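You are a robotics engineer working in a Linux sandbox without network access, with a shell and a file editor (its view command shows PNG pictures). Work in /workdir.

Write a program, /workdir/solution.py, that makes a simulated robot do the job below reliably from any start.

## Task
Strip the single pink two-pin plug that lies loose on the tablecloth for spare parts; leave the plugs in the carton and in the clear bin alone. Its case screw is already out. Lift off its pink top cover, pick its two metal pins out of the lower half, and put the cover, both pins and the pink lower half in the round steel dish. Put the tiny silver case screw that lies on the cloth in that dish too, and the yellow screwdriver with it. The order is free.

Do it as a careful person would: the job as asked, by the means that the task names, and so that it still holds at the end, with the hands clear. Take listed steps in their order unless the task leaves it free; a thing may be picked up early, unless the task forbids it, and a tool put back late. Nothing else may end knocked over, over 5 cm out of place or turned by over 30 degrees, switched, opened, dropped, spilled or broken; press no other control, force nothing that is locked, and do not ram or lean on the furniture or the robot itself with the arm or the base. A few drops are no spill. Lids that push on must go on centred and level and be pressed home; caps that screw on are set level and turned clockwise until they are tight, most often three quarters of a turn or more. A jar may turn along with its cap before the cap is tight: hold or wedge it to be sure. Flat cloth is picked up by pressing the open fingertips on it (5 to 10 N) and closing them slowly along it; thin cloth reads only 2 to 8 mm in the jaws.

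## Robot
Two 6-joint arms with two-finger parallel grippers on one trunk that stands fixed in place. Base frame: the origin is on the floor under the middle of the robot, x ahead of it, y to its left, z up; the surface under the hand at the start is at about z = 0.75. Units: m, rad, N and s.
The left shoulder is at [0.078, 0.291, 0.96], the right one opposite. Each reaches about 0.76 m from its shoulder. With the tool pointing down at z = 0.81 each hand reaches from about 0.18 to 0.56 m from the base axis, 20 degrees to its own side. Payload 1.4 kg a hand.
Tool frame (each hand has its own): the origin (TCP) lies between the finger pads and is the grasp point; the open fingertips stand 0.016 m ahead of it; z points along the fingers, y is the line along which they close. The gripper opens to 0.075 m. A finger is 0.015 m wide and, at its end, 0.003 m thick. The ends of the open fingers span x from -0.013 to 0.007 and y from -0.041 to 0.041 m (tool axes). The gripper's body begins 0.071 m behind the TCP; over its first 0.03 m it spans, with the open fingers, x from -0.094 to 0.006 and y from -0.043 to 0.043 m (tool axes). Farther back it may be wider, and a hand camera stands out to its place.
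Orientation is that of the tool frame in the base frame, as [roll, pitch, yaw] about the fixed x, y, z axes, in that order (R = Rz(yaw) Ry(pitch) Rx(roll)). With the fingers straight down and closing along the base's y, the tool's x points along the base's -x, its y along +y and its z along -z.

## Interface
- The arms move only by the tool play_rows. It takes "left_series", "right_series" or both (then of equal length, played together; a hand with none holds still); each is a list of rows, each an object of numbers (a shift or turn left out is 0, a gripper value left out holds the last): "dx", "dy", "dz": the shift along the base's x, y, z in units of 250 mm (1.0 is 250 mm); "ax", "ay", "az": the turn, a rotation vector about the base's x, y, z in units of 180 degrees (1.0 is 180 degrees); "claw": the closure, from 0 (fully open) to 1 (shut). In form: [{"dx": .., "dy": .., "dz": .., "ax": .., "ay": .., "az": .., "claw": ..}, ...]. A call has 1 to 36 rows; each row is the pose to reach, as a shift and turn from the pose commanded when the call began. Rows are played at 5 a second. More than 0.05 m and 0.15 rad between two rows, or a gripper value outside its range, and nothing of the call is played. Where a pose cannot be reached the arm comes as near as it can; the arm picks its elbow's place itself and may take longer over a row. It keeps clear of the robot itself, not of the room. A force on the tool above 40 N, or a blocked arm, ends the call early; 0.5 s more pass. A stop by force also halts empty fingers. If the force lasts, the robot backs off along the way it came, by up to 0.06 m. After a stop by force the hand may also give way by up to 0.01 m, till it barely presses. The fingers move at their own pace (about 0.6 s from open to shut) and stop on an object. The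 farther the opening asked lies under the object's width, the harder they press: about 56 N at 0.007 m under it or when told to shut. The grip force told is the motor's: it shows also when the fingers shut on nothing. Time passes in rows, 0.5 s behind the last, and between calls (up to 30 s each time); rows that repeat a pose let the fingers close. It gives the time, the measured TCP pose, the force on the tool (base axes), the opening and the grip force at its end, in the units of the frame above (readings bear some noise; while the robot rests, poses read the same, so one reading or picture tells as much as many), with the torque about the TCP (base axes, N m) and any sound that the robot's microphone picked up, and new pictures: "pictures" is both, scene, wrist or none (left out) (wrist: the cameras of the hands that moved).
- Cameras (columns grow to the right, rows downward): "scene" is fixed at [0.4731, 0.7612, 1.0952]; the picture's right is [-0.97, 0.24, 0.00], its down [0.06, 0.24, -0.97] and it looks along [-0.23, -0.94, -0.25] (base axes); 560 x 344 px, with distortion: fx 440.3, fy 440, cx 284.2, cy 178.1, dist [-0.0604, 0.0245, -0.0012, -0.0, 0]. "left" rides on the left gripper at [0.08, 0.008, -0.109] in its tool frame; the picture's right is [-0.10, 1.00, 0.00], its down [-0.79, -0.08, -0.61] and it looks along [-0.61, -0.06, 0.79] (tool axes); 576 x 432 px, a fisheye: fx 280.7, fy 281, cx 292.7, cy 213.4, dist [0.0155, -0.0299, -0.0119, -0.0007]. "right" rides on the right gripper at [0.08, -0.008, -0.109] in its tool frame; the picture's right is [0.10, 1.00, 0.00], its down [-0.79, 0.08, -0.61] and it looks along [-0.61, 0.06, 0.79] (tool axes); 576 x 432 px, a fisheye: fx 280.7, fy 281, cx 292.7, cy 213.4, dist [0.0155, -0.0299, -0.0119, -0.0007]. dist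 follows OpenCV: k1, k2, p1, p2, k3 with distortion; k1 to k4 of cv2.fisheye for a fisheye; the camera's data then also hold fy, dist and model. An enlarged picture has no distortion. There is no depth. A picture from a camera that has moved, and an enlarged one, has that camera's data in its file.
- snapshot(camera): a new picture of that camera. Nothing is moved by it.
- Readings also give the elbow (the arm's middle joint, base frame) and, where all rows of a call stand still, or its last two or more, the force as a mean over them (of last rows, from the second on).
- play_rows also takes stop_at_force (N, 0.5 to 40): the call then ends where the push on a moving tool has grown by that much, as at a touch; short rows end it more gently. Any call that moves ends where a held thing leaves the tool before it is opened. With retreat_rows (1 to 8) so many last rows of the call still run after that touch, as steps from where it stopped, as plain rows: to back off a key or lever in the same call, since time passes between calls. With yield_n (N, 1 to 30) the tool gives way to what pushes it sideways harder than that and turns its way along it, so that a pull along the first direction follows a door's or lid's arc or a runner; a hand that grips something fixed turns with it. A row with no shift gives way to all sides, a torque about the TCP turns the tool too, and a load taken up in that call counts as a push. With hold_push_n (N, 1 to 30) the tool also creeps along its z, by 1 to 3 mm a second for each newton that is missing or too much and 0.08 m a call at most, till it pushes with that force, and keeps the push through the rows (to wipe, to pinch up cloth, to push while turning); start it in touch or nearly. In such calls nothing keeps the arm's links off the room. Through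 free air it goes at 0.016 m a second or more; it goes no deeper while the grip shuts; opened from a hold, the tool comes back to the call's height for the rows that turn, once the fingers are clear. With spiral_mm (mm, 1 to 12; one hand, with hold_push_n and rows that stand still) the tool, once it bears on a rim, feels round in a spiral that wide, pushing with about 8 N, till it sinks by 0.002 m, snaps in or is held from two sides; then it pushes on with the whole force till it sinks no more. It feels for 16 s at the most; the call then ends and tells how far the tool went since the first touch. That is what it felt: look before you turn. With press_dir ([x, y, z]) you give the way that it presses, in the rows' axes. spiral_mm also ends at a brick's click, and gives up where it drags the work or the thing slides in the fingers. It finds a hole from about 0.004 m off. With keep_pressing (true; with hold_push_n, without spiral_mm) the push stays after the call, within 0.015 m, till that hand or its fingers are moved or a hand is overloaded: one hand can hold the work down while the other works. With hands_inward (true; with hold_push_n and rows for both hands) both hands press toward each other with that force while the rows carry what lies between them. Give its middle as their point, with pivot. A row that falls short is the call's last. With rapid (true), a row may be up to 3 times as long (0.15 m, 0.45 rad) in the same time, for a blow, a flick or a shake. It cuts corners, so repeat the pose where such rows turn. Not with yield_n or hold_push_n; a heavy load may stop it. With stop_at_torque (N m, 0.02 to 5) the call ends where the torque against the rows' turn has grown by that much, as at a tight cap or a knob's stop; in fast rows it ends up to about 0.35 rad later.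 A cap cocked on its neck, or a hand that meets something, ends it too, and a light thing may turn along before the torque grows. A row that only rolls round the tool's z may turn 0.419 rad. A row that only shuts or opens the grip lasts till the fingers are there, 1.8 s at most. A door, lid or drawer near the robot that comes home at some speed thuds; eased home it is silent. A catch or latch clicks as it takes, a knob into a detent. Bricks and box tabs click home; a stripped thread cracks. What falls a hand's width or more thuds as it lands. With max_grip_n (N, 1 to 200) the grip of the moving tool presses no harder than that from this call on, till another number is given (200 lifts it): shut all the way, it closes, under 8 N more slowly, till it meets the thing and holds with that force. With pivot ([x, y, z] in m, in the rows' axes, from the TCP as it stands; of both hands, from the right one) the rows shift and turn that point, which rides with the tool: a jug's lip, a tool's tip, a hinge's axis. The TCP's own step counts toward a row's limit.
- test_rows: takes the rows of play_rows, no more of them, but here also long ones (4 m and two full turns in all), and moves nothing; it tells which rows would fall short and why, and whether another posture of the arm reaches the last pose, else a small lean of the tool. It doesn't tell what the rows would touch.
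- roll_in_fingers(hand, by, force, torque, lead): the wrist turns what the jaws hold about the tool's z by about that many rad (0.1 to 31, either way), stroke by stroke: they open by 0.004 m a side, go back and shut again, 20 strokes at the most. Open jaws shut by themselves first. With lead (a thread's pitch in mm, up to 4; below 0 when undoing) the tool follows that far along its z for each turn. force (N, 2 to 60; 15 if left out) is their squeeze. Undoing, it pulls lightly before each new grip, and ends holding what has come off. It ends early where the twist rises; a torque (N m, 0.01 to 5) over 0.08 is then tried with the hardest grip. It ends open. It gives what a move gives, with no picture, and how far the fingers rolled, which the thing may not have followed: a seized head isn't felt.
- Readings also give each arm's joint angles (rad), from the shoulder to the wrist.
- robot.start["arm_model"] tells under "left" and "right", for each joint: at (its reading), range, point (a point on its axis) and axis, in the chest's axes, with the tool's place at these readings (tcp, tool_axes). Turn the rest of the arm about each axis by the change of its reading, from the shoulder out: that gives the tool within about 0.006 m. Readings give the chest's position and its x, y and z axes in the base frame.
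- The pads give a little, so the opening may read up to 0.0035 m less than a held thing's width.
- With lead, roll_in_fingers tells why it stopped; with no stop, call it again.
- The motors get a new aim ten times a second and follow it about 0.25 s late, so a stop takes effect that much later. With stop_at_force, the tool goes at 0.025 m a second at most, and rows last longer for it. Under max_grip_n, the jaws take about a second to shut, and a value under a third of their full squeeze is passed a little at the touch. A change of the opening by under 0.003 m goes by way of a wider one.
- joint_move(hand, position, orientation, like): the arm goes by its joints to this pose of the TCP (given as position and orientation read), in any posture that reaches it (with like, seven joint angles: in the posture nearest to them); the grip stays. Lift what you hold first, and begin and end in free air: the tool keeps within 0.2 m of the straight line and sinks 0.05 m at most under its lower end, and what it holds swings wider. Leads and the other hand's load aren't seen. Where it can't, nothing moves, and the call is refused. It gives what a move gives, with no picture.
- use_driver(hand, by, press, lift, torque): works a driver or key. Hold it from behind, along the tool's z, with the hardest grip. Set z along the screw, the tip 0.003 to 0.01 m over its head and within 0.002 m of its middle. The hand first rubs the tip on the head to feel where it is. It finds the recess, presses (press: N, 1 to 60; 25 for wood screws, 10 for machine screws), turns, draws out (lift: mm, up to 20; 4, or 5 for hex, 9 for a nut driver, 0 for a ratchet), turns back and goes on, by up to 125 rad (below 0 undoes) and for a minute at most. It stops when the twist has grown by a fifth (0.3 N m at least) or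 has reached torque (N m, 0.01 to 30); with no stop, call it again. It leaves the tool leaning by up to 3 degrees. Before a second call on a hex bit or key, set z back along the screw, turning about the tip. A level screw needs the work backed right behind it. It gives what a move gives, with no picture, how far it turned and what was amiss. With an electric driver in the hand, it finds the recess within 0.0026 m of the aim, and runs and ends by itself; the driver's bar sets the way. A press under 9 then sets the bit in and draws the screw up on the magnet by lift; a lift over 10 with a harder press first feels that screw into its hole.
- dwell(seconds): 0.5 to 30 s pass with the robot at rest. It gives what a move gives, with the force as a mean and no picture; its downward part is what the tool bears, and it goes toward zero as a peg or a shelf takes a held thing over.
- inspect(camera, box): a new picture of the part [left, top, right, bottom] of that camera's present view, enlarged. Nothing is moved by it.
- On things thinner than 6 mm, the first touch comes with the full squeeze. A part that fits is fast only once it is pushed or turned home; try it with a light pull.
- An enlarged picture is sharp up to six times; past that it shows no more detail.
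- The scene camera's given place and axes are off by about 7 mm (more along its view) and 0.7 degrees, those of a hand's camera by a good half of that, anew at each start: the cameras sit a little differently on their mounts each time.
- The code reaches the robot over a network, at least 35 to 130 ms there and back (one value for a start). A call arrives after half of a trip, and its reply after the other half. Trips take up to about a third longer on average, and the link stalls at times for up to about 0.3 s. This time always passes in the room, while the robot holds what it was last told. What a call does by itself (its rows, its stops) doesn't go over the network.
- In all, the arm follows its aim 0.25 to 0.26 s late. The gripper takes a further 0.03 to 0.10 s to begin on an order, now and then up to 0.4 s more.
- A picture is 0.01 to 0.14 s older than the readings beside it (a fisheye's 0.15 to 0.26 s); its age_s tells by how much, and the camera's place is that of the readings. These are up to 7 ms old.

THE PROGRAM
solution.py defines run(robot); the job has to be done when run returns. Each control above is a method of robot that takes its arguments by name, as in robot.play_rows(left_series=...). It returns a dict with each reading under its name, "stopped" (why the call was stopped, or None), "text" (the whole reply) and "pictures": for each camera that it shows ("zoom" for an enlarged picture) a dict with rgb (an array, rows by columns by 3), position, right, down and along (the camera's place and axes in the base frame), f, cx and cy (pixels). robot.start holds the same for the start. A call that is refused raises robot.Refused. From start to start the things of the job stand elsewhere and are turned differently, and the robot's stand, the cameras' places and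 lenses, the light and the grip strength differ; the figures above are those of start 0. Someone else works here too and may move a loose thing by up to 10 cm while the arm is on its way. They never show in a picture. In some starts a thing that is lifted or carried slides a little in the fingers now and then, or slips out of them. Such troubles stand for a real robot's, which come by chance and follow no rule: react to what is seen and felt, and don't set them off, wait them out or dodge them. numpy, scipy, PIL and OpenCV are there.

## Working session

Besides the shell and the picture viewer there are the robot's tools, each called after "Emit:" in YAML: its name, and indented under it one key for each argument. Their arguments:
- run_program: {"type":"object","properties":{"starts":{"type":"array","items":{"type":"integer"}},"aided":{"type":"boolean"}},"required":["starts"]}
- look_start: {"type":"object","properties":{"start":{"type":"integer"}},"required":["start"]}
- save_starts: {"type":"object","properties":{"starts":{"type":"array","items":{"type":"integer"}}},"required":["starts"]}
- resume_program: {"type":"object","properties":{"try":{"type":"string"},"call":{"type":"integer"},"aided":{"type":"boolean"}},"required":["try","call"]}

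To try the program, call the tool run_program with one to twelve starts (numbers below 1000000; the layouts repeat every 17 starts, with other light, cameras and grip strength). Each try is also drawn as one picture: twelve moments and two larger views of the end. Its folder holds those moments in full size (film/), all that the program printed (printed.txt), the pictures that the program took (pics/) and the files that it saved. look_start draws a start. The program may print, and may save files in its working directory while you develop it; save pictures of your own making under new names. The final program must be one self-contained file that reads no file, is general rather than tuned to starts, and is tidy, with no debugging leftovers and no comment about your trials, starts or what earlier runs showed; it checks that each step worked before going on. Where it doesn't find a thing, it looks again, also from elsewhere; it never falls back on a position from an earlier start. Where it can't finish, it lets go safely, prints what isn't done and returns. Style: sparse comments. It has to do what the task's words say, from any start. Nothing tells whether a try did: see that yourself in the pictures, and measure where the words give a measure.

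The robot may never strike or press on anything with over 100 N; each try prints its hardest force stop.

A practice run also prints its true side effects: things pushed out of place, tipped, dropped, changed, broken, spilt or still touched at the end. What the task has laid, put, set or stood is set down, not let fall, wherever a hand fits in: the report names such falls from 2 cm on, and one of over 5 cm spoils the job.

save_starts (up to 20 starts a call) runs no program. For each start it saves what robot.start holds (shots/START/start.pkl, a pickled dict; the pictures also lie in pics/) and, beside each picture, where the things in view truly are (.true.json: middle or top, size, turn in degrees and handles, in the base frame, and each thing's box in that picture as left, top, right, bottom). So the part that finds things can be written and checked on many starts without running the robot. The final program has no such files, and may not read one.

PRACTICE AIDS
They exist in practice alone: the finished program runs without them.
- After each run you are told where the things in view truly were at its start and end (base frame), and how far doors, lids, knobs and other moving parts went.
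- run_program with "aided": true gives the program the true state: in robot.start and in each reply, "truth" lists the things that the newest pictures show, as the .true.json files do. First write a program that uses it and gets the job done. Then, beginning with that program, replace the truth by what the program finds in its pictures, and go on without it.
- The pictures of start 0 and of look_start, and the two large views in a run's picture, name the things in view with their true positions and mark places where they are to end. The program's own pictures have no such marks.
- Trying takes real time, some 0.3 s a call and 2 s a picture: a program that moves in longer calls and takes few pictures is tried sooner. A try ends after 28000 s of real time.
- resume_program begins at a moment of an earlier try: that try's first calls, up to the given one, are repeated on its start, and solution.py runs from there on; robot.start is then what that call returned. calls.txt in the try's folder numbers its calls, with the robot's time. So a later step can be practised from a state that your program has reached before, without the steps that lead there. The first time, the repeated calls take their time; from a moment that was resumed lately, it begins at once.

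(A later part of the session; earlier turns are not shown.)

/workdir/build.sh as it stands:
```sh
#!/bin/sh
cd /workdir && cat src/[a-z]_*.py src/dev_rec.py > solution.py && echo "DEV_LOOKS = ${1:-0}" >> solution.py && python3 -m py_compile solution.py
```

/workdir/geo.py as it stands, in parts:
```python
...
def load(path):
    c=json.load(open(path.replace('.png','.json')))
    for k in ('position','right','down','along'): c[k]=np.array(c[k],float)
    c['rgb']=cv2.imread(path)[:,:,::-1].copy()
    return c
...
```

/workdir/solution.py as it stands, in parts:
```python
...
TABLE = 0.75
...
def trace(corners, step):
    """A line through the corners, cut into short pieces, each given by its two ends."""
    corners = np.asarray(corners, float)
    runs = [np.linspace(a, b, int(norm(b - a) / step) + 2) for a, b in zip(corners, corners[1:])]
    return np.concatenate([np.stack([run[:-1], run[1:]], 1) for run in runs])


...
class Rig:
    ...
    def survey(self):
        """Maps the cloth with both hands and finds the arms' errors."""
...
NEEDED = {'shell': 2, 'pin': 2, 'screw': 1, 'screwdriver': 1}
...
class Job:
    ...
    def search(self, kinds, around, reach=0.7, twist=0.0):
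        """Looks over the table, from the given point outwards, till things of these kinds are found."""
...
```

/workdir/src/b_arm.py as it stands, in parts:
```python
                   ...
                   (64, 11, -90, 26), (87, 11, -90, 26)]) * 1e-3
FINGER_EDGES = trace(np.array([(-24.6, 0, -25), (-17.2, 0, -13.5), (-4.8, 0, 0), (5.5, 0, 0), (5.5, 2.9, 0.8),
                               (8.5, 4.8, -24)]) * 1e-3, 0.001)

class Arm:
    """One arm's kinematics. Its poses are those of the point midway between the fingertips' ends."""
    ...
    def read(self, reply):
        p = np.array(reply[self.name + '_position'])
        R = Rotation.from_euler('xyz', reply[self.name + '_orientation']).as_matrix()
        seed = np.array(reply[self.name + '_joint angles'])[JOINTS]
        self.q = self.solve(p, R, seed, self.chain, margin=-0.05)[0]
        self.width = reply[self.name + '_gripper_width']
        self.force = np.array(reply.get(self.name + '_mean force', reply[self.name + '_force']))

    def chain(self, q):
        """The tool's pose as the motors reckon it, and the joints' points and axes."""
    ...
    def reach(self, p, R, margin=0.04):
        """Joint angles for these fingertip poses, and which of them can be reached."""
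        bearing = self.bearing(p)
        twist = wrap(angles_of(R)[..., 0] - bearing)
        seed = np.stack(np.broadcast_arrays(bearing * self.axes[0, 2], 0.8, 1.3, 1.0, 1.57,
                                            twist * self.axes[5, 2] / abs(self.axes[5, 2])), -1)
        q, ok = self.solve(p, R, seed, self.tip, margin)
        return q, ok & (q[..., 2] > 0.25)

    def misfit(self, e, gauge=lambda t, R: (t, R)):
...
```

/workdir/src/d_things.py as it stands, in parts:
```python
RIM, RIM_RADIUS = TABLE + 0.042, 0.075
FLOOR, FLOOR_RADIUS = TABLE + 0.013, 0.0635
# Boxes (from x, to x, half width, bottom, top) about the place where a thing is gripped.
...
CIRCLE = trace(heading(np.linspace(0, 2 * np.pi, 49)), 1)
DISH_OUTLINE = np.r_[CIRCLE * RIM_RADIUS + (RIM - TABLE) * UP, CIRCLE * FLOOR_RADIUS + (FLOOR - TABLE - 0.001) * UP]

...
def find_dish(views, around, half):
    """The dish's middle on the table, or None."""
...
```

```bash
cd /workdir && python3 - <<'E'
import re
p='src/b_arm.py'; s=open(p).read()
s=s.replace("""FINGER_EDGES = trace(np.array([(-24.6, 0, -25), (-17.2, 0, -13.5), (-4.8, 0, 0), (5.5, 0, 0), (5.5, 2.9, 0.8),
                               (8.5, 4.8, -24)]) * 1e-3, 0.001)""","""FINGER_EDGES = trace(np.array([(-24.6, 0, -26.3), (-17.2, 0, -14.8), (-4.8, 0, -1.3), (5.5, 0, -1.3),
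                               (5.5, 2.9, -0.5), (8.5, 4.8, -25.3)]) * 1e-3, 0.001)""")
s=s.replace("""        return q, ok & (q[..., 2] > 0.25)
""","""        wrist = self.chain(q)[2][..., 3, :]
        ok &= wrist[..., 0] > np.interp(np.abs(wrist[..., 1]), (0.1, 0.15, 0.2, 0.25), (0.26, 0.235, 0.235, 0.1))
        return q, ok & (q[..., 2] > 0.25) & (q[..., 2] < 2.5) & (q[..., 3] > 0.1)
""").replace("and which of them can be reached.","and which of them are in reach and clear of the trunk.")
open(p,'w').write(s)
p='src/d_things.py'; s=open(p).read()
s=s.replace("FLOOR, FLOOR_RADIUS = TABLE + 0.013","FLOOR, FLOOR_RADIUS = TABLE + 0.014").replace("(FLOOR - TABLE - 0.001)","(FLOOR - TABLE - 0.002)")
open(p,'w').write(s)
E
cat > exp_data.py <<'E'
def _do(self):
    rig = self.rig
    rig.survey()
    self.dish = find_dish(rig.views[:8], np.array([0.4, -0.12]), 0.34)
    T = {t['name']: t for _, _, r in rig.robot._log for t in r.get('truth') or [] if 'centre' in t}
    plug = np.array(T['plug cover']['centre'])
    self.unseen = lambda kinds: list(kinds)
    self.note = lambda thing: None
    self.search(NEEDED, plug, reach=0.22)
Job.do = _do
def print(*a, _print=print):
    _print(*[str(x)[-300:] for x in a])
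E
./build.sh && cat exp_data.py >> solution.py && python3 -c "
import json; d=json.load(open('shots/0/pics/000_scene.true.json')); print(d if isinstance(d,list) else list(d)); "| cut -c1-1500
```

```text
['time_s', 'things']
```

Emit:
run_program:
  starts: [102,103,104,105,106,107,108,109,110]
  aided: true

```text
start 102: the program ran to its end; ended at 150 s after 122 calls; force stops 0; side effects: none; picture: runs/015_start102/film.png
truly, at the start (base frame, m): plug cover middle [0.449, 0.014, 0.762], turned -90.0 degrees; parts dish top [0.418, -0.151, 0.764], turned -167.0 degrees; plug pin middle [0.564, -0.075, 0.754], turned 134.0 degrees; plug pin middle [0.52, 0.038, 0.754], turned -160.0 degrees; upper-row plug middle [0.449, 0.014, 0.754], turned -90.0 degrees; yellow screwdriver middle [0.398, 0.188, 0.759], turned -155.0 degrees; steel parts dish middle [0.418, -0.151, 0.771], turned -167.0 degrees
truly, at the end (base frame, m): plug cover middle [0.449, 0.014, 0.762], turned -90.0 degrees; parts dish top [0.418, -0.151, 0.764], turned -167.0 degrees; plug pin middle [0.564, -0.075, 0.754], turned 134.0 degrees; plug pin middle [0.52, 0.038, 0.754], turned -160.0 degrees; upper-row plug middle [0.449, 0.014, 0.754], turned -90.0 degrees; case screw middle [0.265, 0.064, 0.757], turned 150.0 degrees; yellow screwdriver middle [0.398, 0.188, 0.759], turned -155.0 degrees; steel parts dish middle [0.418, -0.151, 0.771], turned -167.0 degrees; socket box middle [0.7, -0.242, 0.769], turned -62.0 degrees; terminal screw middle [0.516, 0.047, 0.758], turned to 0.0 degrees (shut 720.0, open 0.0); remote control middle [0.578, 0.42, 0.761], turned -92.0 degrees; handled pink plug middle [0.883, -0.165, 0.772], turned -93.0 degrees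; handled pink plug middle [0.885, -0.207, 0.762], turned -97.0 degrees; handled pink plug middle [0.884, -0.239, 0.762], turned -95.0 degrees; handled pink plug middle [0.881, -0.115, 0.762], turned -34.0 degrees; handled pink plug middle [0.902, -0.213, 0.783], turned 173.0 degrees
truly, parts that move: terminal screw turns from 720 (shut) to 0 (open) degrees: 0 at the start, 0 to 0 on the way, 0 at the end; red wire root turns from -90 (shut) to 90 (open) degrees: -0 at the start, -0 to -0 on the way, -0 at the end; white wire root turns from -90 (shut) to 90 (open) degrees: 0 at the start, 0 to 0 on the way, 0 at the end; red wire turns from -90 (shut) to 90 (open) degrees: -0 at the start, -0 to -0 on the way, -0 at the end; white wire turns from -90 (shut) to 90 (open) degrees: -0 at the start, -0 to -0 on the way, -0 at the end; wide carton flap turns from 0 (shut) to 120 (open) degrees: 214 at the start, 214 to 214 on the way, 214 at the end; previous channel key slides from 0 (shut) to 1 (open) mm: -0 at the start, -0 to -0 on the way, -0 at the end; next channel key slides from 0 (shut) to 1 (open) mm: -0 at the start, -0 to -0 on the way, -0 at the end
[c122] stored []

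start 103: the program ran to its end; ended at 150 s after 112 calls; force stops 0; side effects: none; picture: runs/015_start103/film.png
truly, at the start (base frame, m): plug cover middle [0.461, 0.0, 0.762], turned -90.0 degrees; parts dish top [0.523, -0.185, 0.764], turned -12.0 degrees; plug pin middle [0.402, -0.088, 0.754], turned 168.0 degrees; yellow screwdriver middle [0.391, 0.17, 0.759], turned -91.0 degrees; steel parts dish middle [0.523, -0.185, 0.771], turned -12.0 degrees
truly, at the end (base frame, m): plug cover middle [0.461, 0.0, 0.762], turned -90.0 degrees; parts dish top [0.523, -0.185, 0.764], turned -12.0 degrees; plug pin middle [0.402, -0.088, 0.754], turned 168.0 degrees; upper-row plug middle [0.461, 0.0, 0.754], turned -90.0 degrees; yellow screwdriver middle [0.391, 0.17, 0.759], turned -91.0 degrees; steel parts dish middle [0.523, -0.185, 0.771], turned -12.0 degrees; previous channel key middle [0.683, 0.457, 0.772], slid to -0.0 (shut 0.0, open 0.001); remote control middle [0.679, 0.47, 0.761], turned -92.0 degrees; next channel key middle [0.696, 0.457, 0.772], slid to -0.0 (shut 0.0, open 0.001); volume down key middle [0.684, 0.483, 0.772], slid to -0.0 (shut 0.0, open 0.001); volume up key middle [0.697, 0.483, 0.772], slid to -0.0 (shut 0.0, open 0.001)
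truly, parts that move: terminal screw turns from 720 (shut) to 0 (open) degrees: 0 at the start, 0 to 0 on the way, 0 at the end; terminal screw turns from 720 (shut) to 0 (open) degrees: 0 at the start, 0 to 0 on the way, 0 at the end; carton lock tab turns from 0 (shut) to 120 (open) degrees: 165 at the start, 165 to 165 on the way, 165 at the end; wide carton flap turns from 0 (shut) to 120 (open) degrees: 214 at the start, 214 to 214 on the way, 214 at the end; previous channel key slides from 0 (shut) to 1 (open) mm: -0 at the start, -0 to -0 on the way, -0 at the end; next channel key slides from 0 (shut) to 1 (open) mm: -0 at the start, -0 to -0 on the way, -0 at the end; volume down key slides from 0 (shut) to 1 (open) mm: -0 at the start, -0 to -0 on the way, -0 at the end; volume up key slides from 0 (shut) to 1 (open) mm: -0 at the start, -0 to -0 on the way, -0 at the end
[c112] stored []

start 104: the program ran to its end; ended at 96 s after 93 calls; force stops 0; side effects: none; picture: runs/015_start104/film.png
truly, at the start (base frame, m): plug cover middle [0.449, 0.122, 0.762], turned -90.0 degrees; parts dish top [0.411, -0.203, 0.764], turned -69.0 degrees; plug pin middle [0.504, 0.159, 0.754], turned 91.0 degrees; plug pin middle [0.539, -0.003, 0.754], turned 131.0 degrees; upper-row plug middle [0.449, 0.122, 0.754], turned -90.0 degrees; yellow screwdriver middle [0.358, 0.403, 0.759], turned 179.0 degrees; steel parts dish middle [0.411, -0.203, 0.771], turned -69.0 degrees
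truly, at the end (base frame, m): plug cover middle [0.449, 0.122, 0.762], turned -90.0 degrees; plug pin middle [0.504, 0.159, 0.754], turned 91.0 degrees; plug pin middle [0.539, -0.003, 0.754], turned 131.0 degrees; upper-row plug middle [0.449, 0.122, 0.754], turned -90.0 degrees; case screw middle [0.256, 0.234, 0.757], turned 13.0 degrees; yellow screwdriver middle [0.358, 0.403, 0.759], turned 179.0 degrees; terminal screw middle [0.514, 0.159, 0.758], turned to 0.0 degrees (shut 720.0, open 0.0); wide carton flap middle [0.801, 0.351, 0.841], turned to 214.0 degrees (shut 0.0, open 120.0); previous channel key middle [0.583, 0.507, 0.772], slid to -0.0 (shut 0.0, open 0.001); next channel key middle [0.596, 0.507, 0.772], slid to -0.0 (shut 0.0, open 0.001); carton lock tab middle [0.823, 0.22, 0.803], turned to 165.0 degrees (shut 0.0, open 120.0); steel parts dish middle [0.411, -0.203, 0.771], turned -69.0 degrees; new pink plug middle [0.831, 0.321, 0.803], turned -58.0 degrees; remote control middle [0.579, 0.52, 0.761], turned -92.0 degrees; volume down key middle [0.584, 0.533, 0.772], slid to -0.0 (shut 0.0, open 0.001); volume up key middle [0.597, 0.533, 0.772], slid to -0.0 (shut 0.0, open 0.001)
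truly, parts that move: terminal screw turns from 720 (shut) to 0 (open) degrees: 0 at the start, 0 to 0 on the way, 0 at the end; previous channel key slides from 0 (shut) to 1 (open) mm: -0 at the start, -0 to -0 on the way, -0 at the end; next channel key slides from 0 (shut) to 1 (open) mm: -0 at the start, -0 to -0 on the way, -0 at the end; carton lock tab turns from 0 (shut) to 120 (open) degrees: 165 at the start, 165 to 165 on the way, 165 at the end; wide carton flap turns from 0 (shut) to 120 (open) degrees: 214 at the start, 214 to 214 on the way, 214 at the end; narrow carton flap turns from 0 (shut) to 120 (open) degrees: 103 at the start, 103 to 103 on the way, 103 at the end; terminal screw turns from 720 (shut) to 0 (open) degrees: 0 at the start, 0 to 0 on the way, 0 at the end; terminal screw turns from 720 (shut) to 0 (open) degrees: 0 at the start, 0 to 0 on the way, 0 at the end
[c93] stored []

start 105: the program ran to its end; ended at 172 s after 130 calls; force stops 0; side effects: none; picture: runs/015_start105/film.png
truly, at the start (base frame, m): plug cover middle [0.429, 0.0, 0.762], turned -90.0 degrees; parts dish top [0.381, -0.166, 0.764], turned -165.0 degrees; plug pin middle [0.501, -0.044, 0.754], turned -148.0 degrees; plug pin middle [0.473, 0.115, 0.754], turned 21.0 degrees; upper-row plug middle [0.429, 0.0, 0.754], turned -90.0 degrees; yellow screwdriver middle [0.366, 0.145, 0.759], turned 120.0 degrees; steel parts dish middle [0.381, -0.166, 0.771], turned -165.0 degrees
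truly, at the end (base frame, m): plug cover middle [0.429, 0.0, 0.762], turned -90.0 degrees; parts dish top [0.381, -0.166, 0.764], turned -165.0 degrees; plug pin middle [0.501, -0.044, 0.754], turned -148.0 degrees; plug pin middle [0.473, 0.115, 0.754], turned 21.0 degrees; upper-row plug middle [0.429, 0.0, 0.754], turned -90.0 degrees; case screw middle [0.363, 0.036, 0.757], turned 113.0 degrees; yellow screwdriver middle [0.366, 0.145, 0.759], turned 120.0 degrees; steel parts dish middle [0.381, -0.166, 0.771], turned -165.0 degrees; socket box middle [0.75, -0.192, 0.769], turned -62.0 degrees; previous channel key middle [0.633, 0.457, 0.772], slid to -0.0 (shut 0.0, open 0.001); remote control middle [0.629, 0.47, 0.761], turned -92.0 degrees; volume down key middle [0.634, 0.483, 0.772], slid to -0.0 (shut 0.0, open 0.001); next channel key middle [0.646, 0.457, 0.772], slid to -0.0 (shut 0.0, open 0.001)
truly, parts that move: terminal screw turns from 720 (shut) to 0 (open) degrees: 0 at the start, 0 to 0 on the way, 0 at the end; terminal screw turns from 720 (shut) to 0 (open) degrees: 0 at the start, 0 to 0 on the way, 0 at the end; carton lock tab turns from 0 (shut) to 120 (open) degrees: 165 at the start, 165 to 165 on the way, 165 at the end; wide carton flap turns from 0 (shut) to 120 (open) degrees: 214 at the start, 214 to 214 on the way, 214 at the end; previous channel key slides from 0 (shut) to 1 (open) mm: -0 at the start, -0 to -0 on the way, -0 at the end; next channel key slides from 0 (shut) to 1 (open) mm: -0 at the start, -0 to -0 on the way, -0 at the end; terminal screw turns from 720 (shut) to 0 (open) degrees: 0 at the start, 0 to 0 on the way, 0 at the end; volume down key slides from 0 (shut) to 1 (open) mm: -0 at the start, -0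 to -0 on the way, -0 at the end
[c130] stored []

start 106: the program ran to its end; ended at 146 s after 125 calls; force stops 0; side effects: none; picture: runs/015_start106/film.png
truly, at the start (base frame, m): plug cover middle [0.409, 0.0, 0.762], turned -90.0 degrees; parts dish top [0.372, -0.173, 0.764], turned -148.0 degrees; plug pin middle [0.436, 0.077, 0.754], turned 51.0 degrees; plug pin middle [0.482, -0.027, 0.754], turned 38.0 degrees; upper-row plug middle [0.409, 0.0, 0.754], turned -90.0 degrees; yellow screwdriver middle [0.45, 0.287, 0.759], turned 50.0 degrees; steel parts dish middle [0.372, -0.173, 0.771], turned -148.0 degrees
truly, at the end (base frame, m): plug cover middle [0.409, 0.0, 0.762], turned -90.0 degrees; parts dish top [0.372, -0.173, 0.764], turned -148.0 degrees; plug pin middle [0.436, 0.077, 0.754], turned 51.0 degrees; plug pin middle [0.482, -0.027, 0.754], turned 38.0 degrees; upper-row plug middle [0.409, 0.0, 0.754], turned -90.0 degrees; case screw middle [0.264, 0.051, 0.757], turned 166.0 degrees; yellow screwdriver middle [0.45, 0.287, 0.759], turned 50.0 degrees; steel parts dish middle [0.372, -0.173, 0.771], turned -148.0 degrees
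truly, parts that move: terminal screw turns from 720 (shut) to 0 (open) degrees: 0 at the start, 0 to 0 on the way, 0 at the end; terminal screw turns from 720 (shut) to 0 (open) degrees: 0 at the start, 0 to 0 on the way, 0 at the end; terminal screw turns from 720 (shut) to 0 (open) degrees: 0 at the start, 0 to 0 on the way, 0 at the end; previous channel key slides from 0 (shut) to 1 (open) mm: -0 at the start, -0 to -0 on the way, -0 at the end; next channel key slides from 0 (shut) to 1 (open) mm: -0 at the start, -0 to -0 on the way, -0 at the end; volume down key slides from 0 (shut) to 1 (open) mm: -0 at the start, -0 to -0 on the way, -0 at the end; volume up key slides from 0 (shut) to 1 (open) mm: -0 at the start, -0 to -0 on the way, -0 at the end; carton lock tab turns from 0 (shut) to 120 (open) degrees: 165 at the start, 165 to 165 on the way, 165 at the end
[c125] stored []

start 107: the program ran to its end; ended at 173 s after 116 calls; force stops 0; side effects: none; picture: runs/015_start107/film.png
truly, at the start (base frame, m): plug cover middle [0.449, 0.032, 0.762], turned -90.0 degrees; parts dish top [0.508, -0.102, 0.764], turned 102.0 degrees; plug pin middle [0.558, 0.122, 0.754], turned 29.0 degrees; upper-row plug middle [0.449, 0.032, 0.754], turned -90.0 degrees; yellow screwdriver middle [0.361, 0.229, 0.759], turned 49.0 degrees; steel parts dish middle [0.508, -0.102, 0.771], turned 102.0 degrees
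truly, at the end (base frame, m): plug cover middle [0.449, 0.032, 0.762], turned -90.0 degrees; parts dish top [0.508, -0.102, 0.764], turned 102.0 degrees; plug pin middle [0.558, 0.122, 0.754], turned 29.0 degrees; plug pin middle [0.428, 0.089, 0.754], turned 57.0 degrees; upper-row plug middle [0.449, 0.032, 0.754], turned -90.0 degrees; case screw middle [0.495, 0.056, 0.757], turned -94.0 degrees; yellow screwdriver middle [0.361, 0.229, 0.759], turned 49.0 degrees; terminal screw middle [0.563, 0.113, 0.758], turned to 0.0 degrees (shut 720.0, open 0.0); stripped lead end middle [0.657, -0.004, 0.753], turned -75.0 degrees; white wire root middle [0.665, -0.013, 0.753], turned to 0.0 degrees (shut -90.0, open 90.0); red wire root middle [0.661, -0.015, 0.753], turned to -0.0 degrees (shut -90.0, open 90.0); white wire middle [0.677, -0.016, 0.753], turned to -0.0 degrees (shut -90.0, open 90.0); red wire middle [0.67, -0.023, 0.753], turned to -0.0 degrees (shut -90.0, open 90.0); carton lock tab middle [0.823, 0.17, 0.803], turned to 165.0 degrees (shut 0.0, open 120.0); steel parts dish middle [0.508, -0.102, 0.771], turned 102.0 degrees; narrow carton flap middle [0.89, 0.109, 0.865], turned to 103.0 degrees (shut 0.0, open 120.0)
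truly, parts that move: terminal screw turns from 720 (shut) to 0 (open) degrees: 0 at the start, 0 to 0 on the way, 0 at the end; terminal screw turns from 720 (shut) to 0 (open) degrees: 0 at the start, 0 to 0 on the way, 0 at the end; wide carton flap turns from 0 (shut) to 120 (open) degrees: 214 at the start, 214 to 214 on the way, 214 at the end; carton lock tab turns from 0 (shut) to 120 (open) degrees: 165 at the start, 165 to 165 on the way, 165 at the end; previous channel key slides from 0 (shut) to 1 (open) mm: -0 at the start, -0 to -0 on the way, -0 at the end; next channel key slides from 0 (shut) to 1 (open) mm: -0 at the start, -0 to -0 on the way, -0 at the end; volume down key slides from 0 (shut) to 1 (open) mm: -0 at the start, -0 to -0 on the way, -0 at the end; volume up key slides from 0 (shut) to 1 (open) mm: -0 at the start, -0 to -0 on the way, -0 at the end
[c116] stored []

start 108: the program ran to its end; ended at 129 s after 94 calls; force stops 0; side effects: none; picture: runs/015_start108/film.png
truly, at the start (base frame, m): plug cover middle [0.499, -0.043, 0.762], turned -90.0 degrees; parts dish top [0.386, -0.281, 0.764], turned 53.0 degrees; plug pin middle [0.527, -0.118, 0.754], turned 29.0 degrees; plug pin middle [0.451, 0.008, 0.754], turned -89.0 degrees; upper-row plug middle [0.499, -0.043, 0.754], turned -90.0 degrees; yellow screwdriver middle [0.488, 0.219, 0.759], turned 55.0 degrees; steel parts dish middle [0.386, -0.281, 0.771], turned 53.0 degrees
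truly, at the end (base frame, m): plug cover middle [0.499, -0.043, 0.762], turned -90.0 degrees; parts dish top [0.386, -0.281, 0.764], turned 53.0 degrees; plug pin middle [0.451, 0.008, 0.754], turned -89.0 degrees; upper-row plug middle [0.499, -0.043, 0.754], turned -90.0 degrees; case screw middle [0.475, 0.086, 0.757], turned 51.0 degrees; yellow screwdriver middle [0.488, 0.219, 0.759], turned 55.0 degrees; steel parts dish middle [0.386, -0.281, 0.771], turned 53.0 degrees; previous channel key middle [0.633, 0.507, 0.772], slid to -0.0 (shut 0.0, open 0.001)
truly, parts that move: terminal screw turns from 720 (shut) to 0 (open) degrees: 0 at the start, 0 to 0 on the way, 0 at the end; terminal screw turns from 720 (shut) to 0 (open) degrees: 0 at the start, 0 to 0 on the way, 0 at the end; terminal screw turns from 720 (shut) to 0 (open) degrees: 0 at the start, 0 to 0 on the way, 0 at the end; carton lock tab turns from 0 (shut) to 120 (open) degrees: 165 at the start, 165 to 165 on the way, 165 at the end; wide carton flap turns from 0 (shut) to 120 (open) degrees: 214 at the start, 214 to 214 on the way, 214 at the end; previous channel key slides from 0 (shut) to 1 (open) mm: -0 at the start, -0 to -0 on the way, -0 at the end; next channel key slides from 0 (shut) to 1 (open) mm: -0 at the start, -0 to -0 on the way, -0 at the end; volume up key slides from 0 (shut) to 1 (open) mm: -0 at the start, -0 to -0 on the way, -0 at the end
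[c94] stored []

start 109: the program ran to its end; ended at 104 s after 95 calls; force stops 0; side effects: none; picture: runs/015_start109/film.png
truly, at the start (base frame, m): plug cover middle [0.38, 0.254, 0.762], turned -45.0 degrees; parts dish top [0.452, 0.013, 0.764], turned -27.0 degrees; plug pin middle [0.463, 0.388, 0.754], turned 66.0 degrees; plug pin middle [0.38, 0.34, 0.754], turned -174.0 degrees; upper-row plug middle [0.38, 0.254, 0.754], turned -45.0 degrees; case screw middle [0.232, 0.102, 0.757], turned -3.0 degrees; yellow screwdriver middle [0.282, 0.441, 0.759], turned -100.0 degrees; steel parts dish middle [0.452, 0.013, 0.771], turned -27.0 degrees; carton lock tab middle [0.497, 0.667, 0.803], turned to 165.0 degrees (shut 0.0, open 120.0); wide carton flap middle [0.389, 0.744, 0.841], turned to 214.0 degrees (shut 0.0, open 120.0); socket box middle [0.666, 0.324, 0.769], turned -17.0 degrees; narrow carton flap middle [0.588, 0.671, 0.865], turned to 103.0 degrees (shut 0.0, open 120.0); new pink plug middle [0.432, 0.744, 0.803], turned -13.0 degrees; new pink plug middle [0.46, 0.738, 0.803], turned -13.0 degrees; new pink plug middle [0.488, 0.731, 0.803], turned -13.0 degrees; new pink plug middle [0.516, 0.725, 0.803], turned -13.0 degrees
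truly, at the end (base frame, m): plug cover middle [0.38, 0.254, 0.762], turned -45.0 degrees; parts dish top [0.452, 0.013, 0.764], turned -27.0 degrees; plug pin middle [0.463, 0.388, 0.754], turned 66.0 degrees; plug pin middle [0.38, 0.34, 0.754], turned -174.0 degrees; upper-row plug middle [0.38, 0.254, 0.754], turned -45.0 degrees; case screw middle [0.232, 0.102, 0.757], turned -3.0 degrees; yellow screwdriver middle [0.282, 0.441, 0.759], turned -100.0 degrees; stripped lead end middle [0.502, 0.426, 0.753], turned -30.0 degrees; terminal screw middle [0.378, 0.35, 0.758], turned to 0.0 degrees (shut 720.0, open 0.0); socket box middle [0.666, 0.324, 0.769], turned -17.0 degrees; handled pink plug middle [0.704, 0.542, 0.762], turned 11.0 degrees; handled pink plug middle [0.741, 0.508, 0.772], turned -48.0 degrees; carton lock tab middle [0.497, 0.667, 0.803], turned to 165.0 degrees (shut 0.0, open 120.0); narrow carton flap middle [0.588, 0.671, 0.865], turned to 103.0 degrees (shut 0.0, open 120.0); handled pink plug middle [0.772, 0.479, 0.762], turned -52.0 degrees; handled pink plug middle [0.737, 0.541, 0.762], turned -154.0 degrees
truly, parts that move: carton lock tab turns from 0 (shut) to 120 (open) degrees: 165 at the start, 165 to 165 on the way, 165 at the end; wide carton flap turns from 0 (shut) to 120 (open) degrees: 214 at the start, 214 to 214 on the way, 214 at the end; narrow carton flap turns from 0 (shut) to 120 (open) degrees: 103 at the start, 103 to 103 on the way, 103 at the end; terminal screw turns from 720 (shut) to 0 (open) degrees: 0 at the start, 0 to 0 on the way, 0 at the end; red wire root turns from -90 (shut) to 90 (open) degrees: -0 at the start, -0 to -0 on the way, -0 at the end; white wire root turns from -90 (shut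) to 90 (open) degrees: 0 at the start, 0 to 0 on the way, 0 at the end; red wire turns from -90 (shut) to 90 (open) degrees: -0 at the start, -0 to -0 on the way, -0 at the end; white wire turns from -90 (shut) to 90 (open) degrees: -0 at the start, -0 to -0 on the way, -0 at the end
[c95] stored []

start 110: the program ran to its end; ended at 99 s after 78 calls; force stops 0; side effects: none; picture: runs/015_start110/film.png
truly, at the start (base frame, m): plug cover middle [0.355, 0.285, 0.762], turned -45.0 degrees; parts dish top [0.434, 0.028, 0.764], turned 148.0 degrees; plug pin middle [0.427, 0.27, 0.754], turned -98.0 degrees; plug pin middle [0.245, 0.299, 0.754], turned 38.0 degrees; upper-row plug middle [0.355, 0.285, 0.754], turned -45.0 degrees; case screw middle [0.214, 0.276, 0.757], turned -89.0 degrees; yellow screwdriver middle [0.365, 0.476, 0.759], turned 69.0 degrees; steel parts dish middle [0.434, 0.028, 0.771], turned 148.0 degrees
truly, at the end (base frame, m): plug cover middle [0.355, 0.285, 0.762], turned -45.0 degrees; parts dish top [0.434, 0.028, 0.764], turned 148.0 degrees; plug pin middle [0.427, 0.27, 0.754], turned -98.0 degrees; plug pin middle [0.245, 0.299, 0.754], turned 38.0 degrees; upper-row plug middle [0.355, 0.285, 0.754], turned -45.0 degrees; case screw middle [0.214, 0.276, 0.757], turned -89.0 degrees; yellow screwdriver middle [0.365, 0.476, 0.759], turned 69.0 degrees; stripped lead end middle [0.538, 0.461, 0.753], turned -30.0 degrees; red wire root middle [0.549, 0.456, 0.753], turned to -0.0 degrees (shut -90.0, open 90.0); white wire root middle [0.55, 0.461, 0.753], turned to 0.0 degrees (shut -90.0, open 90.0); red wire middle [0.561, 0.457, 0.753], turned to -0.0 degrees (shut -90.0, open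 90.0); white wire middle [0.56, 0.467, 0.753], turned to -0.0 degrees (shut -90.0, open 90.0); terminal screw middle [0.417, 0.271, 0.758], turned to 0.0 degrees (shut 720.0, open 0.0); socket box middle [0.701, 0.36, 0.769], turned -17.0 degrees; carton lock tab middle [0.532, 0.702, 0.803], turned to 165.0 degrees (shut 0.0, open 120.0); narrow carton flap middle [0.623, 0.707, 0.865], turned to 103.0 degrees (shut 0.0, open 120.0)
truly, parts that move: terminal screw turns from 720 (shut) to 0 (open) degrees: 0 at the start, 0 to 0 on the way, 0 at the end; red wire root turns from -90 (shut) to 90 (open) degrees: -0 at the start, -0 to -0 on the way, -0 at the end; red wire turns from -90 (shut) to 90 (open) degrees: -0 at the start, -0 to -0 on the way, -0 at the end; white wire root turns from -90 (shut) to 90 (open) degrees: 0 at the start, 0 to 0 on the way, 0 at the end; white wire turns from -90 (shut) to 90 (open) degrees: -0 at the start, -0 to -0 on the way, -0 at the end; carton lock tab turns from 0 (shut) to 120 (open) degrees: 165 at the start, 165 to 165 on the way, 165 at the end; narrow carton flap turns from 0 (shut) to 120 (open) degrees: 103 at the start, 103 to 103 on the way, 103 at the end; terminal screw turns from 720 (shut) to 0 (open) degrees: 0 at the start, 0 to 0 on the way, 0 at the end
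[c78] stored []
```

Emit:
run_program:
  starts: [111,112,113,114,115,116,117,118]
  aided: true

```text
start 111: the program ran to its end; ended at 139 s after 99 calls; force stops 0; side effects: none; picture: runs/016_start111/film.png
truly, at the start (base frame, m): plug cover middle [0.436, 0.0, 0.762], turned -90.0 degrees; parts dish top [0.384, -0.211, 0.764], turned 156.0 degrees; plug pin middle [0.383, 0.052, 0.754], turned 148.0 degrees; plug pin middle [0.358, 0.097, 0.754], turned 84.0 degrees; upper-row plug middle [0.436, 0.0, 0.754], turned -90.0 degrees; yellow screwdriver middle [0.502, 0.224, 0.759], turned 8.0 degrees; steel parts dish middle [0.384, -0.211, 0.771], turned 156.0 degrees
truly, at the end (base frame, m): plug cover middle [0.436, 0.0, 0.762], turned -90.0 degrees; parts dish top [0.384, -0.211, 0.764], turned 156.0 degrees; plug pin middle [0.383, 0.052, 0.754], turned 148.0 degrees; upper-row plug middle [0.436, 0.0, 0.754], turned -90.0 degrees; yellow screwdriver middle [0.502, 0.224, 0.759], turned 8.0 degrees; steel parts dish middle [0.384, -0.211, 0.771], turned 156.0 degrees; terminal screw middle [0.388, 0.06, 0.758], turned to 0.0 degrees (shut 720.0, open 0.0)
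truly, parts that move: terminal screw turns from 720 (shut) to 0 (open) degrees: 0 at the start, 0 to 0 on the way, 0 at the end; terminal screw turns from 720 (shut) to 0 (open) degrees: 0 at the start, 0 to 0 on the way, 0 at the end; carton lock tab turns from 0 (shut) to 120 (open) degrees: 165 at the start, 165 to 165 on the way, 165 at the end; wide carton flap turns from 0 (shut) to 120 (open) degrees: 214 at the start, 214 to 214 on the way, 214 at the end; terminal screw turns from 720 (shut) to 0 (open) degrees: 0 at the start, 0 to 0 on the way, 0 at the end; previous channel key slides from 0 (shut) to 1 (open) mm: -0 at the start, -0 to -0 on the way, -0 at the end; next channel key slides from 0 (shut) to 1 (open) mm: -0 at the start, -0 to -0 on the way, -0 at the end; volume down key slides from 0 (shut) to 1 (open) mm: -0 at the start, -0 to -0 on the way, -0 at the end
[c99] stored []

start 112: the program ran to its end; ended at 159 s after 115 calls; force stops 0; side effects: none; picture: runs/016_start112/film.png
truly, at the start (base frame, m): plug cover middle [0.488, -0.05, 0.762], turned -90.0 degrees; parts dish top [0.388, -0.222, 0.764], turned -56.0 degrees; plug pin middle [0.439, -0.045, 0.754], turned -160.0 degrees; plug pin middle [0.376, -0.062, 0.754], turned -129.0 degrees; upper-row plug middle [0.488, -0.05, 0.754], turned -90.0 degrees; yellow screwdriver middle [0.583, 0.181, 0.759], turned -4.0 degrees; steel parts dish middle [0.388, -0.222, 0.771], turned -56.0 degrees
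truly, at the end (base frame, m): plug cover middle [0.488, -0.05, 0.762], turned -90.0 degrees; parts dish top [0.388, -0.222, 0.764], turned -56.0 degrees; plug pin middle [0.439, -0.045, 0.754], turned -160.0 degrees; plug pin middle [0.376, -0.062, 0.754], turned -129.0 degrees; upper-row plug middle [0.488, -0.05, 0.754], turned -90.0 degrees; case screw middle [0.392, 0.089, 0.757], turned 62.0 degrees; yellow screwdriver middle [0.583, 0.181, 0.759], turned -4.0 degrees; steel parts dish middle [0.388, -0.222, 0.771], turned -56.0 degrees; socket box middle [0.7, -0.242, 0.769], turned -62.0 degrees; remote control middle [0.579, 0.42, 0.761], turned -92.0 degrees; socket box lead middle [0.762, -0.539, 0.773]; handled pink plug middle [0.884, -0.239, 0.762], turned -95.0 degrees; handled pink plug middle [0.885, -0.207, 0.762], turned -97.0 degrees; handled pink plug middle [0.883, -0.165, 0.772], turned -93.0 degrees; table mirror middle [0.895, -0.383, 0.871], turned -136.0 degrees
truly, parts that move: terminal screw turns from 720 (shut) to 0 (open) degrees: 0 at the start, 0 to 0 on the way, 0 at the end; wide carton flap turns from 0 (shut) to 120 (open) degrees: 214 at the start, 214 to 214 on the way, 214 at the end; terminal screw turns from 720 (shut) to 0 (open) degrees: 0 at the start, 0 to 0 on the way, 0 at the end; terminal screw turns from 720 (shut) to 0 (open) degrees: 0 at the start, 0 to 0 on the way, 0 at the end; carton lock tab turns from 0 (shut) to 120 (open) degrees: 165 at the start, 165 to 165 on the way, 165 at the end; previous channel key slides from 0 (shut) to 1 (open) mm: -0 at the start, -0 to -0 on the way, -0 at the end; next channel key slides from 0 (shut) to 1 (open) mm: -0 at the start, -0 to -0 on the way, -0 at the end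; volume down key slides from 0 (shut) to 1 (open) mm: -0 at the start, -0 to -0 on the way, -0 at the end
[c115] stored []

start 113: the program ran to its end; ended at 134 s after 116 calls; force stops 0; side effects: none; picture: runs/016_start113/film.png
truly, at the start (base frame, m): plug cover middle [0.424, 0.05, 0.762], turned -90.0 degrees; parts dish top [0.354, -0.19, 0.764], turned 128.0 degrees; plug pin middle [0.515, 0.124, 0.754], turned 47.0 degrees; plug pin middle [0.473, 0.019, 0.754], turned 101.0 degrees; upper-row plug middle [0.424, 0.05, 0.754], turned -90.0 degrees; yellow screwdriver middle [0.608, 0.169, 0.759], turned -4.0 degrees; steel parts dish middle [0.354, -0.19, 0.771], turned 128.0 degrees
truly, at the end (base frame, m): plug cover middle [0.424, 0.05, 0.762], turned -90.0 degrees; parts dish top [0.354, -0.19, 0.764], turned 128.0 degrees; plug pin middle [0.515, 0.124, 0.754], turned 47.0 degrees; plug pin middle [0.473, 0.019, 0.754], turned 101.0 degrees; upper-row plug middle [0.424, 0.05, 0.754], turned -90.0 degrees; yellow screwdriver middle [0.608, 0.169, 0.759], turned -4.0 degrees; steel parts dish middle [0.354, -0.19, 0.771], turned 128.0 degrees; socket box middle [0.75, -0.142, 0.769], turned -62.0 degrees
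truly, parts that move: carton lock tab turns from 0 (shut) to 120 (open) degrees: 165 at the start, 165 to 165 on the way, 165 at the end; wide carton flap turns from 0 (shut) to 120 (open) degrees: 214 at the start, 214 to 214 on the way, 214 at the end; terminal screw turns from 720 (shut) to 0 (open) degrees: 0 at the start, 0 to 0 on the way, 0 at the end; previous channel key slides from 0 (shut) to 1 (open) mm: -0 at the start, -0 to -0 on the way, -0 at the end; next channel key slides from 0 (shut) to 1 (open) mm: -0 at the start, -0 to -0 on the way, -0 at the end; volume down key slides from 0 (shut) to 1 (open) mm: -0 at the start, -0 to -0 on the way, -0 at the end; volume up key slides from 0 (shut) to 1 (open) mm: -0 at the start, -0 to -0 on the way, -0 at the end; remote power key slides from 0 (shut) to 1 (open) mm: -0 at the start, -0 to -0 on the way, -0 at the end
[c116] stored []

start 114: the program ran to its end; ended at 138 s after 113 calls; force stops 0; side effects: none; picture: runs/016_start114/film.png
truly, at the start (base frame, m): plug cover middle [0.494, 0.05, 0.762], turned -90.0 degrees; parts dish top [0.428, -0.091, 0.764], turned 1.0 degrees; plug pin middle [0.563, 0.091, 0.754], turned -121.0 degrees; plug pin middle [0.401, 0.1, 0.754], turned 4.0 degrees; upper-row plug middle [0.494, 0.05, 0.754], turned -90.0 degrees; yellow screwdriver middle [0.568, 0.201, 0.759], turned -129.0 degrees; steel parts dish middle [0.428, -0.091, 0.771], turned 1.0 degrees
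truly, at the end (base frame, m): plug cover middle [0.494, 0.05, 0.762], turned -90.0 degrees; parts dish top [0.428, -0.091, 0.764], turned 1.0 degrees; plug pin middle [0.563, 0.091, 0.754], turned -121.0 degrees; plug pin middle [0.401, 0.1, 0.754], turned 4.0 degrees; upper-row plug middle [0.494, 0.05, 0.754], turned -90.0 degrees; case screw middle [0.303, 0.029, 0.757], turned -48.0 degrees; yellow screwdriver middle [0.568, 0.201, 0.759], turned -129.0 degrees; terminal screw middle [0.402, 0.09, 0.758], turned to 0.0 degrees (shut 720.0, open 0.0); steel parts dish middle [0.428, -0.091, 0.771], turned 1.0 degrees; stripped lead end middle [0.757, 0.046, 0.753], turned -75.0 degrees; previous channel key middle [0.683, 0.507, 0.772], slid to -0.0 (shut 0.0, open 0.001); next channel key middle [0.696, 0.507, 0.772], slid to -0.0 (shut 0.0, open 0.001); remote control middle [0.679, 0.52, 0.761], turned -92.0 degrees; red wire middle [0.77, 0.027, 0.753], turned to -0.0 degrees (shut -90.0, open 90.0); volume down key middle [0.684, 0.533, 0.772], slid to -0.0 (shut 0.0, open 0.001); white wire middle [0.777, 0.034, 0.753], turned to -0.0 degrees (shut -90.0, open 90.0)
truly, parts that move: terminal screw turns from 720 (shut) to 0 (open) degrees: 0 at the start, 0 to 0 on the way, 0 at the end; terminal screw turns from 720 (shut) to 0 (open) degrees: 0 at the start, 0 to 0 on the way, 0 at the end; terminal screw turns from 720 (shut) to 0 (open) degrees: 0 at the start, 0 to 0 on the way, 0 at the end; red wire turns from -90 (shut) to 90 (open) degrees: -0 at the start, -0 to -0 on the way, -0 at the end; white wire turns from -90 (shut) to 90 (open) degrees: -0 at the start, -0 to -0 on the way, -0 at the end; carton lock tab turns from 0 (shut) to 120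 (open) degrees: 165 at the start, 165 to 165 on the way, 165 at the end; previous channel key slides from 0 (shut) to 1 (open) mm: -0 at the start, -0 to -0 on the way, -0 at the end; next channel key slides from 0 (shut) to 1 (open) mm: -0 at the start, -0 to -0 on the way, -0 at the end
[c113] stored []

start 115: the program ran to its end; ended at 137 s after 97 calls; force stops 0; side effects: none; picture: runs/016_start115/film.png
truly, at the start (base frame, m): plug cover middle [0.417, 0.0, 0.762], turned -90.0 degrees; parts dish top [0.425, -0.127, 0.764], turned 96.0 degrees; plug pin middle [0.327, 0.084, 0.754], turned 112.0 degrees; plug pin middle [0.315, -0.035, 0.754], turned 162.0 degrees; upper-row plug middle [0.417, 0.0, 0.754], turned -90.0 degrees; yellow screwdriver middle [0.462, 0.105, 0.759], turned 145.0 degrees; steel parts dish middle [0.425, -0.127, 0.771], turned 96.0 degrees
truly, at the end (base frame, m): plug cover middle [0.417, 0.0, 0.762], turned -90.0 degrees; parts dish top [0.425, -0.127, 0.764], turned 96.0 degrees; plug pin middle [0.327, 0.084, 0.754], turned 112.0 degrees; upper-row plug middle [0.417, 0.0, 0.754], turned -90.0 degrees; case screw middle [0.367, 0.046, 0.757], turned -14.0 degrees; yellow screwdriver middle [0.462, 0.105, 0.759], turned 145.0 degrees; stripped lead end middle [0.707, -0.004, 0.753], turned -75.0 degrees; red wire root middle [0.711, -0.015, 0.753], turned to -0.0 degrees (shut -90.0, open 90.0); white wire root middle [0.715, -0.012, 0.753], turned to 0.0 degrees (shut -90.0, open 90.0); red wire middle [0.72, -0.023, 0.753], turned to -0.0 degrees (shut -90.0, open 90.0); steel parts dish middle [0.425, -0.127, 0.771], turned 96.0 degrees; white wire middle [0.727, -0.016, 0.753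], turned to -0.0 degrees (shut -90.0, open 90.0); socket box middle [0.75, -0.192, 0.769], turned -62.0 degrees; handled pink plug middle [0.931, -0.065, 0.762], turned -34.0 degrees; handled pink plug middle [0.933, -0.115, 0.772], turned -93.0 degrees; carton lock tab middle [0.873, 0.17, 0.803], turned to 165.0 degrees (shut 0.0, open 120.0)
truly, parts that move: terminal screw turns from 720 (shut) to 0 (open) degrees: 0 at the start, 0 to 0 on the way, 0 at the end; carton lock tab turns from 0 (shut) to 120 (open) degrees: 165 at the start, 165 to 165 on the way, 165 at the end; wide carton flap turns from 0 (shut) to 120 (open) degrees: 214 at the start, 214 to 214 on the way, 214 at the end; previous channel key slides from 0 (shut) to 1 (open) mm: -0 at the start, -0 to -0 on the way, -0 at the end; next channel key slides from 0 (shut) to 1 (open) mm: -0 at the start, -0 to -0 on the way, -0 at the end; volume down key slides from 0 (shut) to 1 (open) mm: -0 at the start, -0 to -0 on the way, -0 at the end; volume up key slides from 0 (shut) to 1 (open) mm: -0 at the start, -0 to -0 on the way, -0 at the end; remote power key slides from 0 (shut) to 1 (open) mm: -0 at the start, -0 to -0 on the way, -0 at the end
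[c97] stored []

start 116: the program ran to its end; ended at 127 s after 99 calls; force stops 0; side effects: none; picture: runs/016_start116/film.png
truly, at the start (base frame, m): plug cover middle [0.409, 0.0, 0.762], turned -90.0 degrees; parts dish top [0.425, -0.273, 0.764], turned 91.0 degrees; plug pin middle [0.484, 0.005, 0.754], turned 139.0 degrees; plug pin middle [0.302, -0.095, 0.754], turned -174.0 degrees; upper-row plug middle [0.409, 0.0, 0.754], turned -90.0 degrees; yellow screwdriver middle [0.359, 0.202, 0.759], turned -123.0 degrees; steel parts dish middle [0.425, -0.273, 0.771], turned 91.0 degrees; remote control middle [0.579, 0.47, 0.761], turned -92.0 degrees
truly, at the end (base frame, m): plug cover middle [0.409, 0.0, 0.762], turned -90.0 degrees; parts dish top [0.425, -0.273, 0.764], turned 91.0 degrees; plug pin middle [0.302, -0.095, 0.754], turned -174.0 degrees; upper-row plug middle [0.409, 0.0, 0.754], turned -90.0 degrees; yellow screwdriver middle [0.359, 0.202, 0.759], turned -123.0 degrees; steel parts dish middle [0.425, -0.273, 0.771], turned 91.0 degrees
truly, parts that move: wide carton flap turns from 0 (shut) to 120 (open) degrees: 214 at the start, 214 to 214 on the way, 214 at the end; previous channel key slides from 0 (shut) to 1 (open) mm: -0 at the start, -0 to -0 on the way, -0 at the end; next channel key slides from 0 (shut) to 1 (open) mm: -0 at the start, -0 to -0 on the way, -0 at the end; volume down key slides from 0 (shut) to 1 (open) mm: -0 at the start, -0 to -0 on the way, -0 at the end; volume up key slides from 0 (shut) to 1 (open) mm: -0 at the start, -0 to -0 on the way, -0 at the end; carton lock tab turns from 0 (shut) to 120 (open) degrees: 165 at the start, 165 to 165 on the way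, 165 at the end; terminal screw turns from 720 (shut) to 0 (open) degrees: 0 at the start, 0 to 0 on the way, 0 at the end; remote power key slides from 0 (shut) to 1 (open) mm: -0 at the start, -0 to -0 on the way, -0 at the end
[c99] stored []

start 117: the program ran to its end; ended at 129 s after 105 calls; force stops 0; side effects: none; picture: runs/016_start117/film.png
truly, at the start (base frame, m): plug cover middle [0.449, -0.04, 0.762], turned -90.0 degrees; parts dish top [0.418, -0.382, 0.764], turned -22.0 degrees; plug pin middle [0.384, 0.072, 0.754], turned 127.0 degrees; plug pin middle [0.453, -0.082, 0.754], turned 91.0 degrees; upper-row plug middle [0.449, -0.04, 0.754], turned -90.0 degrees; yellow screwdriver middle [0.446, 0.121, 0.759], turned 83.0 degrees; steel parts dish middle [0.418, -0.382, 0.771], turned -22.0 degrees; remote control middle [0.579, 0.47, 0.761], turned -92.0 degrees
truly, at the end (base frame, m): plug cover middle [0.449, -0.04, 0.762], turned -90.0 degrees; parts dish top [0.418, -0.382, 0.764], turned -22.0 degrees; plug pin middle [0.384, 0.072, 0.754], turned 127.0 degrees; upper-row plug middle [0.449, -0.04, 0.754], turned -90.0 degrees; case screw middle [0.356, 0.029, 0.757], turned 51.0 degrees; yellow screwdriver middle [0.446, 0.121, 0.759], turned 83.0 degrees; steel parts dish middle [0.418, -0.382, 0.771], turned -22.0 degrees; socket box middle [0.7, -0.192, 0.769], turned -62.0 degrees; previous channel key middle [0.583, 0.457, 0.772], slid to -0.0 (shut 0.0, open 0.001); remote control middle [0.579, 0.47, 0.761], turned -92.0 degrees; volume down key middle [0.584, 0.483, 0.772], slid to -0.0 (shut 0.0, open 0.001); next channel key middle [0.596, 0.457, 0.772], slid to -0.0 (shut 0.0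, open 0.001); volume up key middle [0.597, 0.483, 0.772], slid to -0.0 (shut 0.0, open 0.001)
truly, parts that move: terminal screw turns from 720 (shut) to 0 (open) degrees: 0 at the start, 0 to 0 on the way, 0 at the end; wide carton flap turns from 0 (shut) to 120 (open) degrees: 214 at the start, 214 to 214 on the way, 214 at the end; carton lock tab turns from 0 (shut) to 120 (open) degrees: 165 at the start, 165 to 165 on the way, 165 at the end; previous channel key slides from 0 (shut) to 1 (open) mm: -0 at the start, -0 to -0 on the way, -0 at the end; next channel key slides from 0 (shut) to 1 (open) mm: -0 at the start, -0 to -0 on the way, -0 at the end; volume down key slides from 0 (shut) to 1 (open) mm: -0 at the start, -0 to -0 on the way, -0 at the end; volume up key slides from 0 (shut) to 1 (open) mm: -0 at the start, -0 to -0 on the way, -0 at the end; terminal screw turns from 720 (shut) to 0 (open) degrees: 0 at the start, 0 to 0 on the way, 0 at the end
[c105] stored []

start 118: the program ran to its end; ended at 100 s after 83 calls; force stops 0; side effects: none; picture: runs/016_start118/film.png
truly, at the start (base frame, m): plug cover middle [0.316, 0.05, 0.762], turned -90.0 degrees; parts dish top [0.464, -0.121, 0.764], turned -135.0 degrees; plug pin middle [0.263, -0.08, 0.754], turned -123.0 degrees; plug pin middle [0.314, -0.017, 0.754], turned 166.0 degrees; upper-row plug middle [0.316, 0.05, 0.754], turned -90.0 degrees; yellow screwdriver middle [0.428, 0.225, 0.759], turned -120.0 degrees; steel parts dish middle [0.464, -0.121, 0.771], turned -135.0 degrees
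truly, at the end (base frame, m): plug cover middle [0.316, 0.05, 0.762], turned -90.0 degrees; parts dish top [0.464, -0.121, 0.764], turned -135.0 degrees; plug pin middle [0.263, -0.08, 0.754], turned -123.0 degrees; plug pin middle [0.314, -0.017, 0.754], turned 166.0 degrees; upper-row plug middle [0.316, 0.05, 0.754], turned -90.0 degrees; case screw middle [0.218, 0.098, 0.757], turned 109.0 degrees; yellow screwdriver middle [0.428, 0.225, 0.759], turned -120.0 degrees; stripped lead end middle [0.657, 0.046, 0.753], turned -75.0 degrees; red wire root middle [0.661, 0.035, 0.753], turned to -0.0 degrees (shut -90.0, open 90.0); white wire root middle [0.665, 0.037, 0.753], turned to 0.0 degrees (shut -90.0, open 90.0); red wire middle [0.67, 0.027, 0.753], turned to -0.0 degrees (shut -90.0, open 90.0); white wire middle [0.677, 0.034, 0.753], turned to -0.0 degrees (shut -90.0, open 90.0); steel parts dish middle [0.464, -0.121, 0.771], turned -135.0 degrees; terminal screw middle [0.317, -0.007, 0.758], turned to 0.0 degrees (shut 720.0, open 0.0); socket box middle [0.7, -0.142, 0.769], turned -62.0 degrees; carton lock tab middle [0.823, 0.22, 0.803], turned to 165.0 degrees (shut 0.0, open 120.0)
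truly, parts that move: previous channel key slides from 0 (shut) to 1 (open) mm: -0 at the start, -0 to -0 on the way, -0 at the end; next channel key slides from 0 (shut) to 1 (open) mm: -0 at the start, -0 to -0 on the way, -0 at the end; terminal screw turns from 720 (shut) to 0 (open) degrees: 0 at the start, 0 to 0 on the way, 0 at the end; carton lock tab turns from 0 (shut) to 120 (open) degrees: 165 at the start, 165 to 165 on the way, 165 at the end; wide carton flap turns from 0 (shut) to 120 (open) degrees: 214 at the start, 214 to 214 on the way, 214 at the end; narrow carton flap turns from 0 (shut) to 120 (open) degrees: 103 at the start, 103 to 103 on the way, 103 at the end; red wire root turns from -90 (shut) to 90 (open) degrees: -0 at the start, -0 to -0 on the way, -0 at the end; white wire root turns from -90 (shut) to 90 (open) degrees: 0 at the start, 0 to 0 on the way, 0 at the end
[c83] stored []
```

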